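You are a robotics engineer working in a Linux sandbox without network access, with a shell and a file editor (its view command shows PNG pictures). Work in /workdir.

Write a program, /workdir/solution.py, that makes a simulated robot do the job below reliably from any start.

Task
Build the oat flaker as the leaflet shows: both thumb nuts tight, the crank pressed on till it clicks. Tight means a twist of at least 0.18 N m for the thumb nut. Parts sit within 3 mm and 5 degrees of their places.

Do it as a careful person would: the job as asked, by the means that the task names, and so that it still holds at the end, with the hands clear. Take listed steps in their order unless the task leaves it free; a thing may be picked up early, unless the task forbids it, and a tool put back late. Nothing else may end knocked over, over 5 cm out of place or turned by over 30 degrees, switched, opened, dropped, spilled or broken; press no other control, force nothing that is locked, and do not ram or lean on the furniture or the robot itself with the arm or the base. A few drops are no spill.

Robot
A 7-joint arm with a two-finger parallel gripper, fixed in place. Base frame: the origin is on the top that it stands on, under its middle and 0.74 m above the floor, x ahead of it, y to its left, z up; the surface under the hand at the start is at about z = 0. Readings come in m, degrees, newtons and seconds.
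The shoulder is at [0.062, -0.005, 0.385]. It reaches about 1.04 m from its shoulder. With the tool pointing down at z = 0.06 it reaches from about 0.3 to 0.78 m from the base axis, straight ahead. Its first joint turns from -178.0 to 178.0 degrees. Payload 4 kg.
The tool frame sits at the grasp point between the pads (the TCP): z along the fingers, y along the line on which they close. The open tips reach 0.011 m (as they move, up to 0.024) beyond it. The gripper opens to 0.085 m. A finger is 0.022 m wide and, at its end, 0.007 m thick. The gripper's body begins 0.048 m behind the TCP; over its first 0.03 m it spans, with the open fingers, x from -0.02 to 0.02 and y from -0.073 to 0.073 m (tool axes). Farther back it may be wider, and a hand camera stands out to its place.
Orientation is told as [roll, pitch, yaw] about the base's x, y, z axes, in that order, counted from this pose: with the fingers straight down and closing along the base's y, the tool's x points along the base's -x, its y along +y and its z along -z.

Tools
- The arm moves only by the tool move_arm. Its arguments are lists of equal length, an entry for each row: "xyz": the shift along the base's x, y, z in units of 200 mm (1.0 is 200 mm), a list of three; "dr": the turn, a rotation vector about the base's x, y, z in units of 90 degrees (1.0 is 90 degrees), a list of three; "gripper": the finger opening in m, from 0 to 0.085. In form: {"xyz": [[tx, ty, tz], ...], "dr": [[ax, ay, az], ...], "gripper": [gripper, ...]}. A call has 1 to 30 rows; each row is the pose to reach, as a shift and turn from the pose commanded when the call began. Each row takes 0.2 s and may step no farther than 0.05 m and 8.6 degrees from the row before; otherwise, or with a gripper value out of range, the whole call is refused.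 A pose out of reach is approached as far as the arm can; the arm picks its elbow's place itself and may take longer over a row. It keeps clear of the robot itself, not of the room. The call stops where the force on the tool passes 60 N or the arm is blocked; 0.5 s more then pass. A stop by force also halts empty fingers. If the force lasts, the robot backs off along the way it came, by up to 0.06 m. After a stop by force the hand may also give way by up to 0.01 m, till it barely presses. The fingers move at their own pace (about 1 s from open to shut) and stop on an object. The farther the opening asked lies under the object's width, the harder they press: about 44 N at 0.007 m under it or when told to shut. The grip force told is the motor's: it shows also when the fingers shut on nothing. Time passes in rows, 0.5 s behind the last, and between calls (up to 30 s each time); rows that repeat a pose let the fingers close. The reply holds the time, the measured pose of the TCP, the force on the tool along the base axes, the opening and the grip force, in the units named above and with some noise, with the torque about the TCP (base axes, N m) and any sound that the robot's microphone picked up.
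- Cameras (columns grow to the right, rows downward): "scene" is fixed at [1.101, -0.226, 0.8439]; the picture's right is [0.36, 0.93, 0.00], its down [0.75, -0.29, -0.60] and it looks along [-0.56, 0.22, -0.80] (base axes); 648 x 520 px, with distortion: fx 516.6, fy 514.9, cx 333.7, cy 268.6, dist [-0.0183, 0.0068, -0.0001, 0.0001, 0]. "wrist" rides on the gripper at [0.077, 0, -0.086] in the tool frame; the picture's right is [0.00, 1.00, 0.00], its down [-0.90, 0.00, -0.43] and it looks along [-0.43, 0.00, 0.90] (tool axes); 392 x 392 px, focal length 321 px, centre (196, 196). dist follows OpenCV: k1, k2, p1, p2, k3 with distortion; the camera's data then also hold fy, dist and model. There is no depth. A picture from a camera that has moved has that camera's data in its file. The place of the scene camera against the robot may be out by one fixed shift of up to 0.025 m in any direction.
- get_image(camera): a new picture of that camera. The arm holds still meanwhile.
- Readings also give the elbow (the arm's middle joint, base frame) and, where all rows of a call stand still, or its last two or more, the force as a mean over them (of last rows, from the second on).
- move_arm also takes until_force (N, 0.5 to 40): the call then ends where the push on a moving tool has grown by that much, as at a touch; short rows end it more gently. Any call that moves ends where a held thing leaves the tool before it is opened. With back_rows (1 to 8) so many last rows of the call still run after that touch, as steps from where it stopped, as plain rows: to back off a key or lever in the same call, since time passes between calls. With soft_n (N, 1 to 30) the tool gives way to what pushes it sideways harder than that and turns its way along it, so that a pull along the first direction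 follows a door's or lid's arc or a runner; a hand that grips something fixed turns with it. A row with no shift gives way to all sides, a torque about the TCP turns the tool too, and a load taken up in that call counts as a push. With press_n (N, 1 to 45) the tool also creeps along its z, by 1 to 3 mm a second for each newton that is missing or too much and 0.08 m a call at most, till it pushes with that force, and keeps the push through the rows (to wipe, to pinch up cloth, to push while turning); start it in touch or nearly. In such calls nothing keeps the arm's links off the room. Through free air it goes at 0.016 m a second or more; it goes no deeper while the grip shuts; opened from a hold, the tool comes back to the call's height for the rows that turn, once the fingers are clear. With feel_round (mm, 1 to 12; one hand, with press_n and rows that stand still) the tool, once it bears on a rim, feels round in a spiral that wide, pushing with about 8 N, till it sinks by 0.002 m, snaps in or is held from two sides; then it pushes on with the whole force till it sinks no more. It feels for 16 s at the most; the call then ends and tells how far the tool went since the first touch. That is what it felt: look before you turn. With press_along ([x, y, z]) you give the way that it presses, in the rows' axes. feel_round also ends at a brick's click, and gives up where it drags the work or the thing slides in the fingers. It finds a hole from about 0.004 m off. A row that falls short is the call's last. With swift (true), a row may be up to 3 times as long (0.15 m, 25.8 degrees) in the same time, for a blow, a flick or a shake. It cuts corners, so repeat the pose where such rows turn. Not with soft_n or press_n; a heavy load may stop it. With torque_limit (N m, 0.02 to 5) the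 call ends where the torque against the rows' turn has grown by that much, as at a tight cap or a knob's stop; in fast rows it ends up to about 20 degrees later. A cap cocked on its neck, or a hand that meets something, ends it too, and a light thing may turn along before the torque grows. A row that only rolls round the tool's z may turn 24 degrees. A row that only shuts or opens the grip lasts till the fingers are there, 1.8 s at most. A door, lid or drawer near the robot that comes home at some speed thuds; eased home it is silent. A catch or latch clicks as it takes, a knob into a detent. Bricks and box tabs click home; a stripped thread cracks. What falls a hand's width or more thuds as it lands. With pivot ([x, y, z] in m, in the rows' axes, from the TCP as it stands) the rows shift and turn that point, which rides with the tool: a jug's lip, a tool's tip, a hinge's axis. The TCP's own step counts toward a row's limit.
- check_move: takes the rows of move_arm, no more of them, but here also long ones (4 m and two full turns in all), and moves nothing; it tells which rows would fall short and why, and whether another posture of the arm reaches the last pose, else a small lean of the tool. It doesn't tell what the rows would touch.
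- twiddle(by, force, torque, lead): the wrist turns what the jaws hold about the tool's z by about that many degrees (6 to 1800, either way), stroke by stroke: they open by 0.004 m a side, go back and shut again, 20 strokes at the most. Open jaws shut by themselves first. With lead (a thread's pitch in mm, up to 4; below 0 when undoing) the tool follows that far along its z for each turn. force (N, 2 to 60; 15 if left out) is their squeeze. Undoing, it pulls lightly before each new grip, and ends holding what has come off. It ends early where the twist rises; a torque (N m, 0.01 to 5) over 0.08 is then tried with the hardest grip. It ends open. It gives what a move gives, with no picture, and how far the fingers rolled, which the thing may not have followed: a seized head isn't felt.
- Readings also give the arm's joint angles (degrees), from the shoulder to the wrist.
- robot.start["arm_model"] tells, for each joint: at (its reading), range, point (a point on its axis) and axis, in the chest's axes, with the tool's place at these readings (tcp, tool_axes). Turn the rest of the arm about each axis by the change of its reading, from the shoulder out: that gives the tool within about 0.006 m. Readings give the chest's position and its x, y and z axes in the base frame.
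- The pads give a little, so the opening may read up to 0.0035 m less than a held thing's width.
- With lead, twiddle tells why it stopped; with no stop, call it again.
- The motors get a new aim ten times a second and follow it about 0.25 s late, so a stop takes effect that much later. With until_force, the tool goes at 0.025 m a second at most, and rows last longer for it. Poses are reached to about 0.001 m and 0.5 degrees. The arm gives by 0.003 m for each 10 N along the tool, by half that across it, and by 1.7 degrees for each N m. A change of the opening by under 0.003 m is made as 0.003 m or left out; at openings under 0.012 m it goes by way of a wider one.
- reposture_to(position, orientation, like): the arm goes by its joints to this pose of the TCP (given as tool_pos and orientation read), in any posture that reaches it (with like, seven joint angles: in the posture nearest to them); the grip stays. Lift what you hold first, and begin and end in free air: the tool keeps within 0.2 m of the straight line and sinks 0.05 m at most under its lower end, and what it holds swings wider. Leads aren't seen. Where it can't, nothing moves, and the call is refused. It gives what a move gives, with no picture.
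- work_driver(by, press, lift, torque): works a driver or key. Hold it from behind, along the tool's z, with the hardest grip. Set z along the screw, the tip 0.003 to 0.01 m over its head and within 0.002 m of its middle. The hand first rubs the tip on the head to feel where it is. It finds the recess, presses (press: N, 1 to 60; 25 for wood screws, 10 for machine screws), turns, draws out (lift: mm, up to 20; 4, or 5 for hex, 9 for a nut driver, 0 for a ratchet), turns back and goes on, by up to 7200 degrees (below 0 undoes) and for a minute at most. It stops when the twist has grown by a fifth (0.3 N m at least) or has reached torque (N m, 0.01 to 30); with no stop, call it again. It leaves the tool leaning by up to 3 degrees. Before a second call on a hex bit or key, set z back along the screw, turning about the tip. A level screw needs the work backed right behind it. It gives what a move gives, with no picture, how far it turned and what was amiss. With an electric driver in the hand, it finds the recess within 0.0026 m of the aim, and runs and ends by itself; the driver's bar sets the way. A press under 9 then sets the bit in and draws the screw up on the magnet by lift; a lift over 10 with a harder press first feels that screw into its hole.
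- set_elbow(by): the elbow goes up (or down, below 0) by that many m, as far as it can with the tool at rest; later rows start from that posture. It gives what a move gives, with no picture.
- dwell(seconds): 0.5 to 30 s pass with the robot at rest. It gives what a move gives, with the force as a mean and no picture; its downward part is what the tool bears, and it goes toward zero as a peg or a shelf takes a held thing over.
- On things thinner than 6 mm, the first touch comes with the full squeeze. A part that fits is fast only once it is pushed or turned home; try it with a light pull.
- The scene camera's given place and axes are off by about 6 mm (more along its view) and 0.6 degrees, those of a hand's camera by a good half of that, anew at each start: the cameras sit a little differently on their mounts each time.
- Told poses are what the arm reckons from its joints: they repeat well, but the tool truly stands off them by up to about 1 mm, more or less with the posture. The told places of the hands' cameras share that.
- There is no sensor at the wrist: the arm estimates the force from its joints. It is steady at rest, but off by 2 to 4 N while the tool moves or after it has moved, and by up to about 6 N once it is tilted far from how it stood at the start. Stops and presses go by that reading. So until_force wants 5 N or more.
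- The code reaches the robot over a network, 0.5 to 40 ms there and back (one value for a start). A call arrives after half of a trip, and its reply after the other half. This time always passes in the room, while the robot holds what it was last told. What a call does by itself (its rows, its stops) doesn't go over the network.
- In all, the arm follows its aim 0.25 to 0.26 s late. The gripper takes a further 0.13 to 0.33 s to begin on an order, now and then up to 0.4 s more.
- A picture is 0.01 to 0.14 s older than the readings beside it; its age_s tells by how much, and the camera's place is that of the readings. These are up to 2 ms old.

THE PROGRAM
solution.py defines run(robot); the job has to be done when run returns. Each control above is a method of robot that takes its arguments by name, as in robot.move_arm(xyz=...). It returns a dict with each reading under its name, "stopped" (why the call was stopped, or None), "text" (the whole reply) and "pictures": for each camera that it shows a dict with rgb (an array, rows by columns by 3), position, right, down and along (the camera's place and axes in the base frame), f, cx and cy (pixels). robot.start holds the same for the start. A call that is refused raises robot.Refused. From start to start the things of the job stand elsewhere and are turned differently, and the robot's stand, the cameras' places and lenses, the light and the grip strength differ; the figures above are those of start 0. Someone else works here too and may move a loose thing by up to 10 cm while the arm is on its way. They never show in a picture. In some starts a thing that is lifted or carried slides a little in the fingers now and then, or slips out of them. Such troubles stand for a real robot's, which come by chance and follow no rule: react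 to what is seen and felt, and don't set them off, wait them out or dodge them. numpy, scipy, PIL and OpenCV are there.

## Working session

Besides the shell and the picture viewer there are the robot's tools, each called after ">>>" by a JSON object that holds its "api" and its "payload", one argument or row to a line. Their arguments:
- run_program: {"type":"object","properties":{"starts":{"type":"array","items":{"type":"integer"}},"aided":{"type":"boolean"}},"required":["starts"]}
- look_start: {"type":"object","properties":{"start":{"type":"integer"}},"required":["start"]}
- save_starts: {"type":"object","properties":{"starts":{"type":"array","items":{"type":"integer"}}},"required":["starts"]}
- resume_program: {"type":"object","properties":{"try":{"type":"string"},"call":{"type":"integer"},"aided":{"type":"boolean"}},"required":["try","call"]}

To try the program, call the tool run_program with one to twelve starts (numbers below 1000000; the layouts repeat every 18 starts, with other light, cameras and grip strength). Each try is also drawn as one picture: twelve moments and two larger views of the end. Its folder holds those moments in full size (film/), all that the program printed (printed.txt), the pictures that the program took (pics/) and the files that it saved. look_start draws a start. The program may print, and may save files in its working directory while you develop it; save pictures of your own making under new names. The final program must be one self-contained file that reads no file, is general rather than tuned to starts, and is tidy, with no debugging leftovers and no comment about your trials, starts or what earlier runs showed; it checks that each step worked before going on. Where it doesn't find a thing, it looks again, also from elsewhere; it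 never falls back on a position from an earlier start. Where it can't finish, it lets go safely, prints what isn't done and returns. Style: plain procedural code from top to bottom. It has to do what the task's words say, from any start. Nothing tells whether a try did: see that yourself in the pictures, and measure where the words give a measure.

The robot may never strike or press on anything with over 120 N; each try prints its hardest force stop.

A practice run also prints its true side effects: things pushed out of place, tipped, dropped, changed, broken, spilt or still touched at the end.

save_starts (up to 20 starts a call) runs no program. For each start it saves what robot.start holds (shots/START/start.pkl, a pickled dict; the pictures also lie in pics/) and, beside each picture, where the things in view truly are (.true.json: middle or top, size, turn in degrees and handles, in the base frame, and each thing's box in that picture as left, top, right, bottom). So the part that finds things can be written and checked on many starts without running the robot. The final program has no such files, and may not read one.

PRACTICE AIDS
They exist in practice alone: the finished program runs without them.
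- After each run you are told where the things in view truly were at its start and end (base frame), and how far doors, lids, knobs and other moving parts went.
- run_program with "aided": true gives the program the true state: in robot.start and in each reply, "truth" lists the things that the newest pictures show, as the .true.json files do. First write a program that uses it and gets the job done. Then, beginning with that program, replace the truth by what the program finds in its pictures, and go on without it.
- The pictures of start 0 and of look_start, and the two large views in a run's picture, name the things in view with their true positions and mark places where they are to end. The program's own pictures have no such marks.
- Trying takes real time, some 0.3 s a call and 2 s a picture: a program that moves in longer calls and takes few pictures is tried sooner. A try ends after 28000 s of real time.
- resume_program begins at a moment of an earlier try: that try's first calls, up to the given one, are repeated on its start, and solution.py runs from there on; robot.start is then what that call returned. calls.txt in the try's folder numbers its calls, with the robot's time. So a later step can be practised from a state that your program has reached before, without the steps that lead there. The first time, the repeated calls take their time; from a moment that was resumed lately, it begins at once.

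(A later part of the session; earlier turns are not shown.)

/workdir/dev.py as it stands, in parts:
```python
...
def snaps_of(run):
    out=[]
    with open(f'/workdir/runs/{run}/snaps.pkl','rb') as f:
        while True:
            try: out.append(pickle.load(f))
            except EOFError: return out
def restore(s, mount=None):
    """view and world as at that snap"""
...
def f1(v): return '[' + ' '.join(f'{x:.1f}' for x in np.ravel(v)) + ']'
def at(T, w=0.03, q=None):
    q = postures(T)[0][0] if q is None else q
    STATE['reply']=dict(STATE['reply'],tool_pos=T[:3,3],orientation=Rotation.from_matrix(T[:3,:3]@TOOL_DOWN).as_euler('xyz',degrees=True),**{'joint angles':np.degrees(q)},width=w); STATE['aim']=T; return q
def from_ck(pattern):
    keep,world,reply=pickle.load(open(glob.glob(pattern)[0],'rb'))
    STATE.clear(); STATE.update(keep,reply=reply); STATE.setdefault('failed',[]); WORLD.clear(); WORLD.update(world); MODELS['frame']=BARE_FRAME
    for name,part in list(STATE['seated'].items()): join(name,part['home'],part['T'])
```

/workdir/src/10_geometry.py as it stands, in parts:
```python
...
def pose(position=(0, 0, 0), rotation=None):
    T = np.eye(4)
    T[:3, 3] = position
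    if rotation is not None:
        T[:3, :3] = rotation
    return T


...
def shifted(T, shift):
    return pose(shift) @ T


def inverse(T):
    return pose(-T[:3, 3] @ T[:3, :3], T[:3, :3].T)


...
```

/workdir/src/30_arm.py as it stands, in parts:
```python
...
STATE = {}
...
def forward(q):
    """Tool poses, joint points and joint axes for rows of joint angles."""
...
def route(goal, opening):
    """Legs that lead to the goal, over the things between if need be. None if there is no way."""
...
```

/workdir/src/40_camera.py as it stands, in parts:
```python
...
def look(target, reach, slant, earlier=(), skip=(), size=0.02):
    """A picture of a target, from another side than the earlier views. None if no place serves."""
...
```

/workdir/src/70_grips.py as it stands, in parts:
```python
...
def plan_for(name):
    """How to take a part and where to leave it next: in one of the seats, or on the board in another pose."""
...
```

View /workdir/tmp/a.jpg

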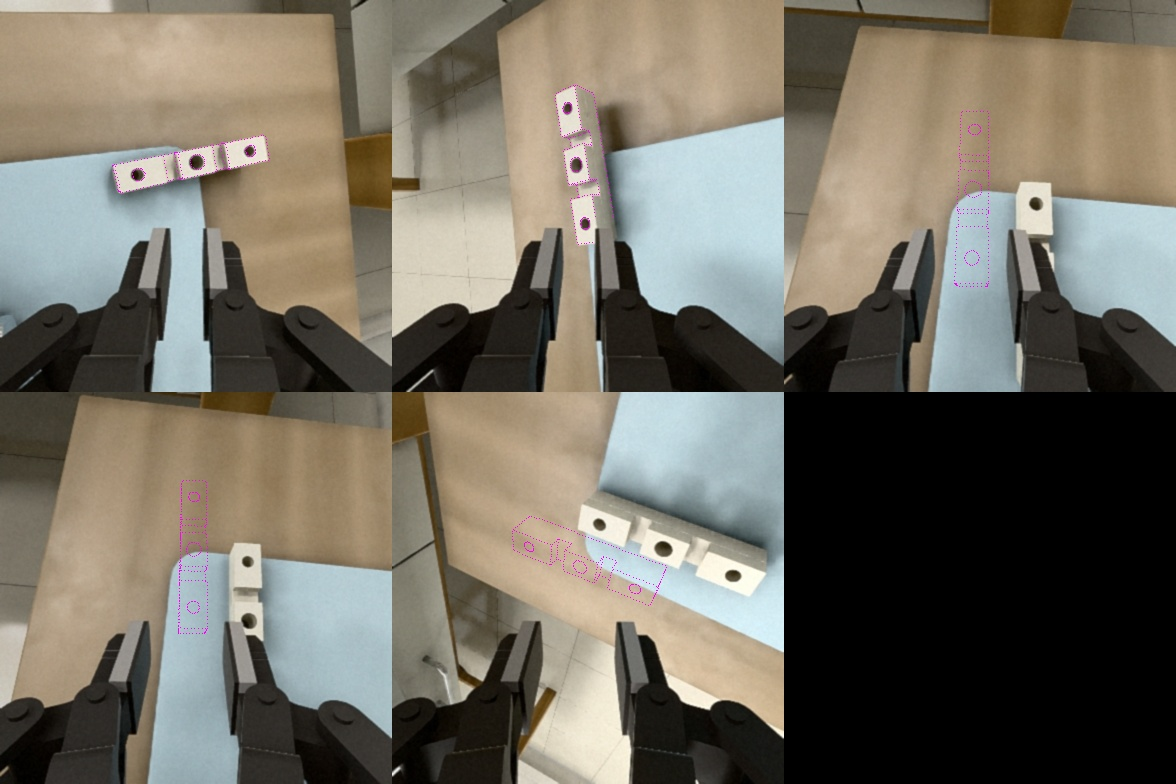

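```bash
cd /workdir
cat > t19.py <<'EOF'
exec(open('dev.py').read())
cases=[]
def why(run,ck,name,n_plan,n_take):
    from_ck(f'runs/{run}/ck_*_{ck}.pkl')
    S=snaps_of(run)
    restore([x for x in S if x['n']>n_plan][0]); STATE['held']=None; p=plan_for(name); print(run,n_take,'cost',round(p['cost'],1),f1(1e3*inverse(p['hold']['grip'])[:3,3]))
    s=[x for x in S if x['n']==n_take][0]; restore(s)
    held=STATE['held']; w=held['width']; q=at(s['tool'],w)
    goal=shifted(p['leave']['part']@inverse(held['grip']),0.04*Z if p['leave']['seat'] is None else p['leave']['seat']['path'][0])
    cases.append((run,s,goal,q))
    print('  now',f1(np.degrees(q)), f1(1e3*s['tool'][:3,3]))
    for l in route(goal,w) or ():
        tools=forward(np.linspace(q,l['q'],60))[0]; a,b=tools[0],tools[-1]
        sag=min(a[2,3],b[2,3])-tools[:,2,3].min(); swing=np.linalg.norm(tools[:, None, :3, 3] - np.linspace(a, b, 30)[:, :3, 3], axis=2).min(1).max()
        same=np.linalg.norm(tools[:,:3,3]-np.linspace(a,b,60)[:,:3,3],axis=1).max()
        print('  leg',f1(np.degrees(l['q'])),f1(1e3*l['goal'][:3,3]),l['straight'],f'sag {sag:.3f} swing {swing:.3f} timed {same:.3f}'); q=l['q']
why('024_start12','bearing1','bearing 1',90,99)
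why('024_start12','bearing1','bearing 1',131,140)
why('024_start12','bearing2','bearing 2',239,248)
why('024_start13','nut1','nut 1',361,372)
why('024_start13','nut1','nut 1',345,353)
why('024_start3','nut2','nut 2',389,396)
why('024_start3','nut2','nut 2',426,433)
why('024_start0','bearing2','bearing 2',107,116)
why('024_start5','keeper2','keeper 2',270,281)
why('024_start5','keeper2','keeper 2',297,307)
pickle.dump(cases,open('tmp/routes.pkl','wb'))
EOF
timeout 570 python t19.py
```

```text
024_start12 99 cost 16.8 [0.0 23.1 -2.9]
  now [-13.9 75.5 -0.0 69.2 -51.7 -32.0 32.0] [830.1 -321.1 79.3]
  leg [-14.0 40.0 0.0 81.7 -21.4 80.9 -38.3] [504.9 4.7 274.6] False sag 0.000 swing 0.125 timed 0.135
  leg [-14.0 53.5 0.0 87.1 -23.7 63.4 -30.7] [504.9 4.7 124.6] True sag 0.000 swing 0.006 timed 0.006
024_start12 140 cost 9.7 [0.0 -5.1 23.9]
  now [18.1 43.4 -0.0 132.6 -54.4 -26.9 7.0] [486.2 20.8 107.4]
  leg [18.1 37.9 -0.0 132.5 -64.7 -24.0 18.3] [486.2 20.8 137.4] True sag 0.000 swing 0.001 timed 0.001
  leg [-33.5 63.5 0.0 59.5 -36.6 105.8 -35.2] [525.7 -93.6 247.2] False sag 0.037 swing 0.129 timed 0.168
  leg [-33.5 69.0 0.0 59.1 -35.9 101.6 -32.1] [525.7 -93.6 187.2] True sag 0.000 swing 0.001 timed 0.001
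024_start12 248 cost 10.5 [0.0 23.1 23.9]
  now [18.4 40.2 -0.0 133.0 -59.1 -25.7 12.0] [485.6 21.5 125.0]
  leg [18.4 22.9 0.0 129.5 73.0 22.8 -116.1] [485.6 21.5 225.0] False sag 0.000 swing 0.116 timed 0.119
  leg [24.4 57.5 0.0 91.2 66.0 69.3 33.0] [600.2 -44.0 187.3] False sag 0.000 swing 0.009 timed 0.028
024_start13 372 cost 18.7 [0.0 -16.3 -10.3]
  now [8.1 76.3 0.0 71.1 -74.9 -44.8 37.1] [826.4 -102.9 64.9]
  leg [33.7 53.5 -1.7 82.9 -8.1 18.0 6.3] [614.6 408.9 129.7] False sag 0.000 swing 0.134 timed 0.143
  leg [61.2 56.5 0.0 91.1 16.1 60.2 17.3] [309.6 300.7 83.3] False sag 0.018 swing 0.057 timed 0.064
024_start13 353 cost 10.7 [0.0 -12.4 26.0]
  now [-16.2 75.9 -0.0 37.0 -17.8 54.6 60.5] [820.6 -138.7 73.5]
024_start3 396 cost 13.4 [0.0 -20.8 23.4]
  now [-19.9 44.3 0.0 125.6 -83.8 19.5 -75.1] [461.3 -35.7 87.0]
  leg [-34.7 85.7 0.0 60.1 -39.6 101.6 158.2] [473.6 -50.4 76.9] False sag 0.000 swing 0.106 timed 0.107
024_start3 433 cost 10.7 [0.0 -16.4 24.2]
  now [-2.6 61.6 0.1 76.2 2.0 72.2 3.3] [485.1 -29.2 84.0]
024_start0 116 cost 18.6 [18.8 -18.8 10.5]
  now [38.9 60.6 0.0 104.2 84.9 43.9 19.9] [574.4 141.2 68.3]
024_start5 281 cost 19.4 [18.9 -0.9 6.0]
  now [-18.3 58.1 0.0 134.5 65.5 -49.2 15.6] [449.4 96.6 81.8]
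  leg [-18.3 52.4 0.0 135.7 69.2 -47.4 10.2] [449.4 96.6 111.8] True sag 0.000 swing 0.001 timed 0.000
  leg [-12.7 35.8 -0.0 92.4 18.8 51.4 30.5] [533.4 -185.2 231.8] False sag 0.034 swing 0.112 timed 0.137
  leg [-7.0 74.5 0.1 53.7 4.9 96.5 5.6] [488.6 -79.0 83.9] False sag 0.000 swing 0.017 timed 0.017
024_start5 307 cost 19.3 [18.9 -0.9 6.0]
  now [-44.3 58.2 0.0 135.7 63.2 -49.8 17.3] [448.9 -83.9 81.7]
```

```bash
cd /workdir && wc -l src/*
```

```text
  220 src/10_geometry.py
  175 src/20_parts.py
  247 src/30_arm.py
  171 src/40_camera.py
  145 src/50_fit.py
  214 src/60_search.py
  316 src/70_grips.py
  148 src/80_watching.py
  166 src/85_handling.py
   84 src/86_nudging.py
   96 src/87_fastening.py
   69 src/90_main.py
 2051 total
```

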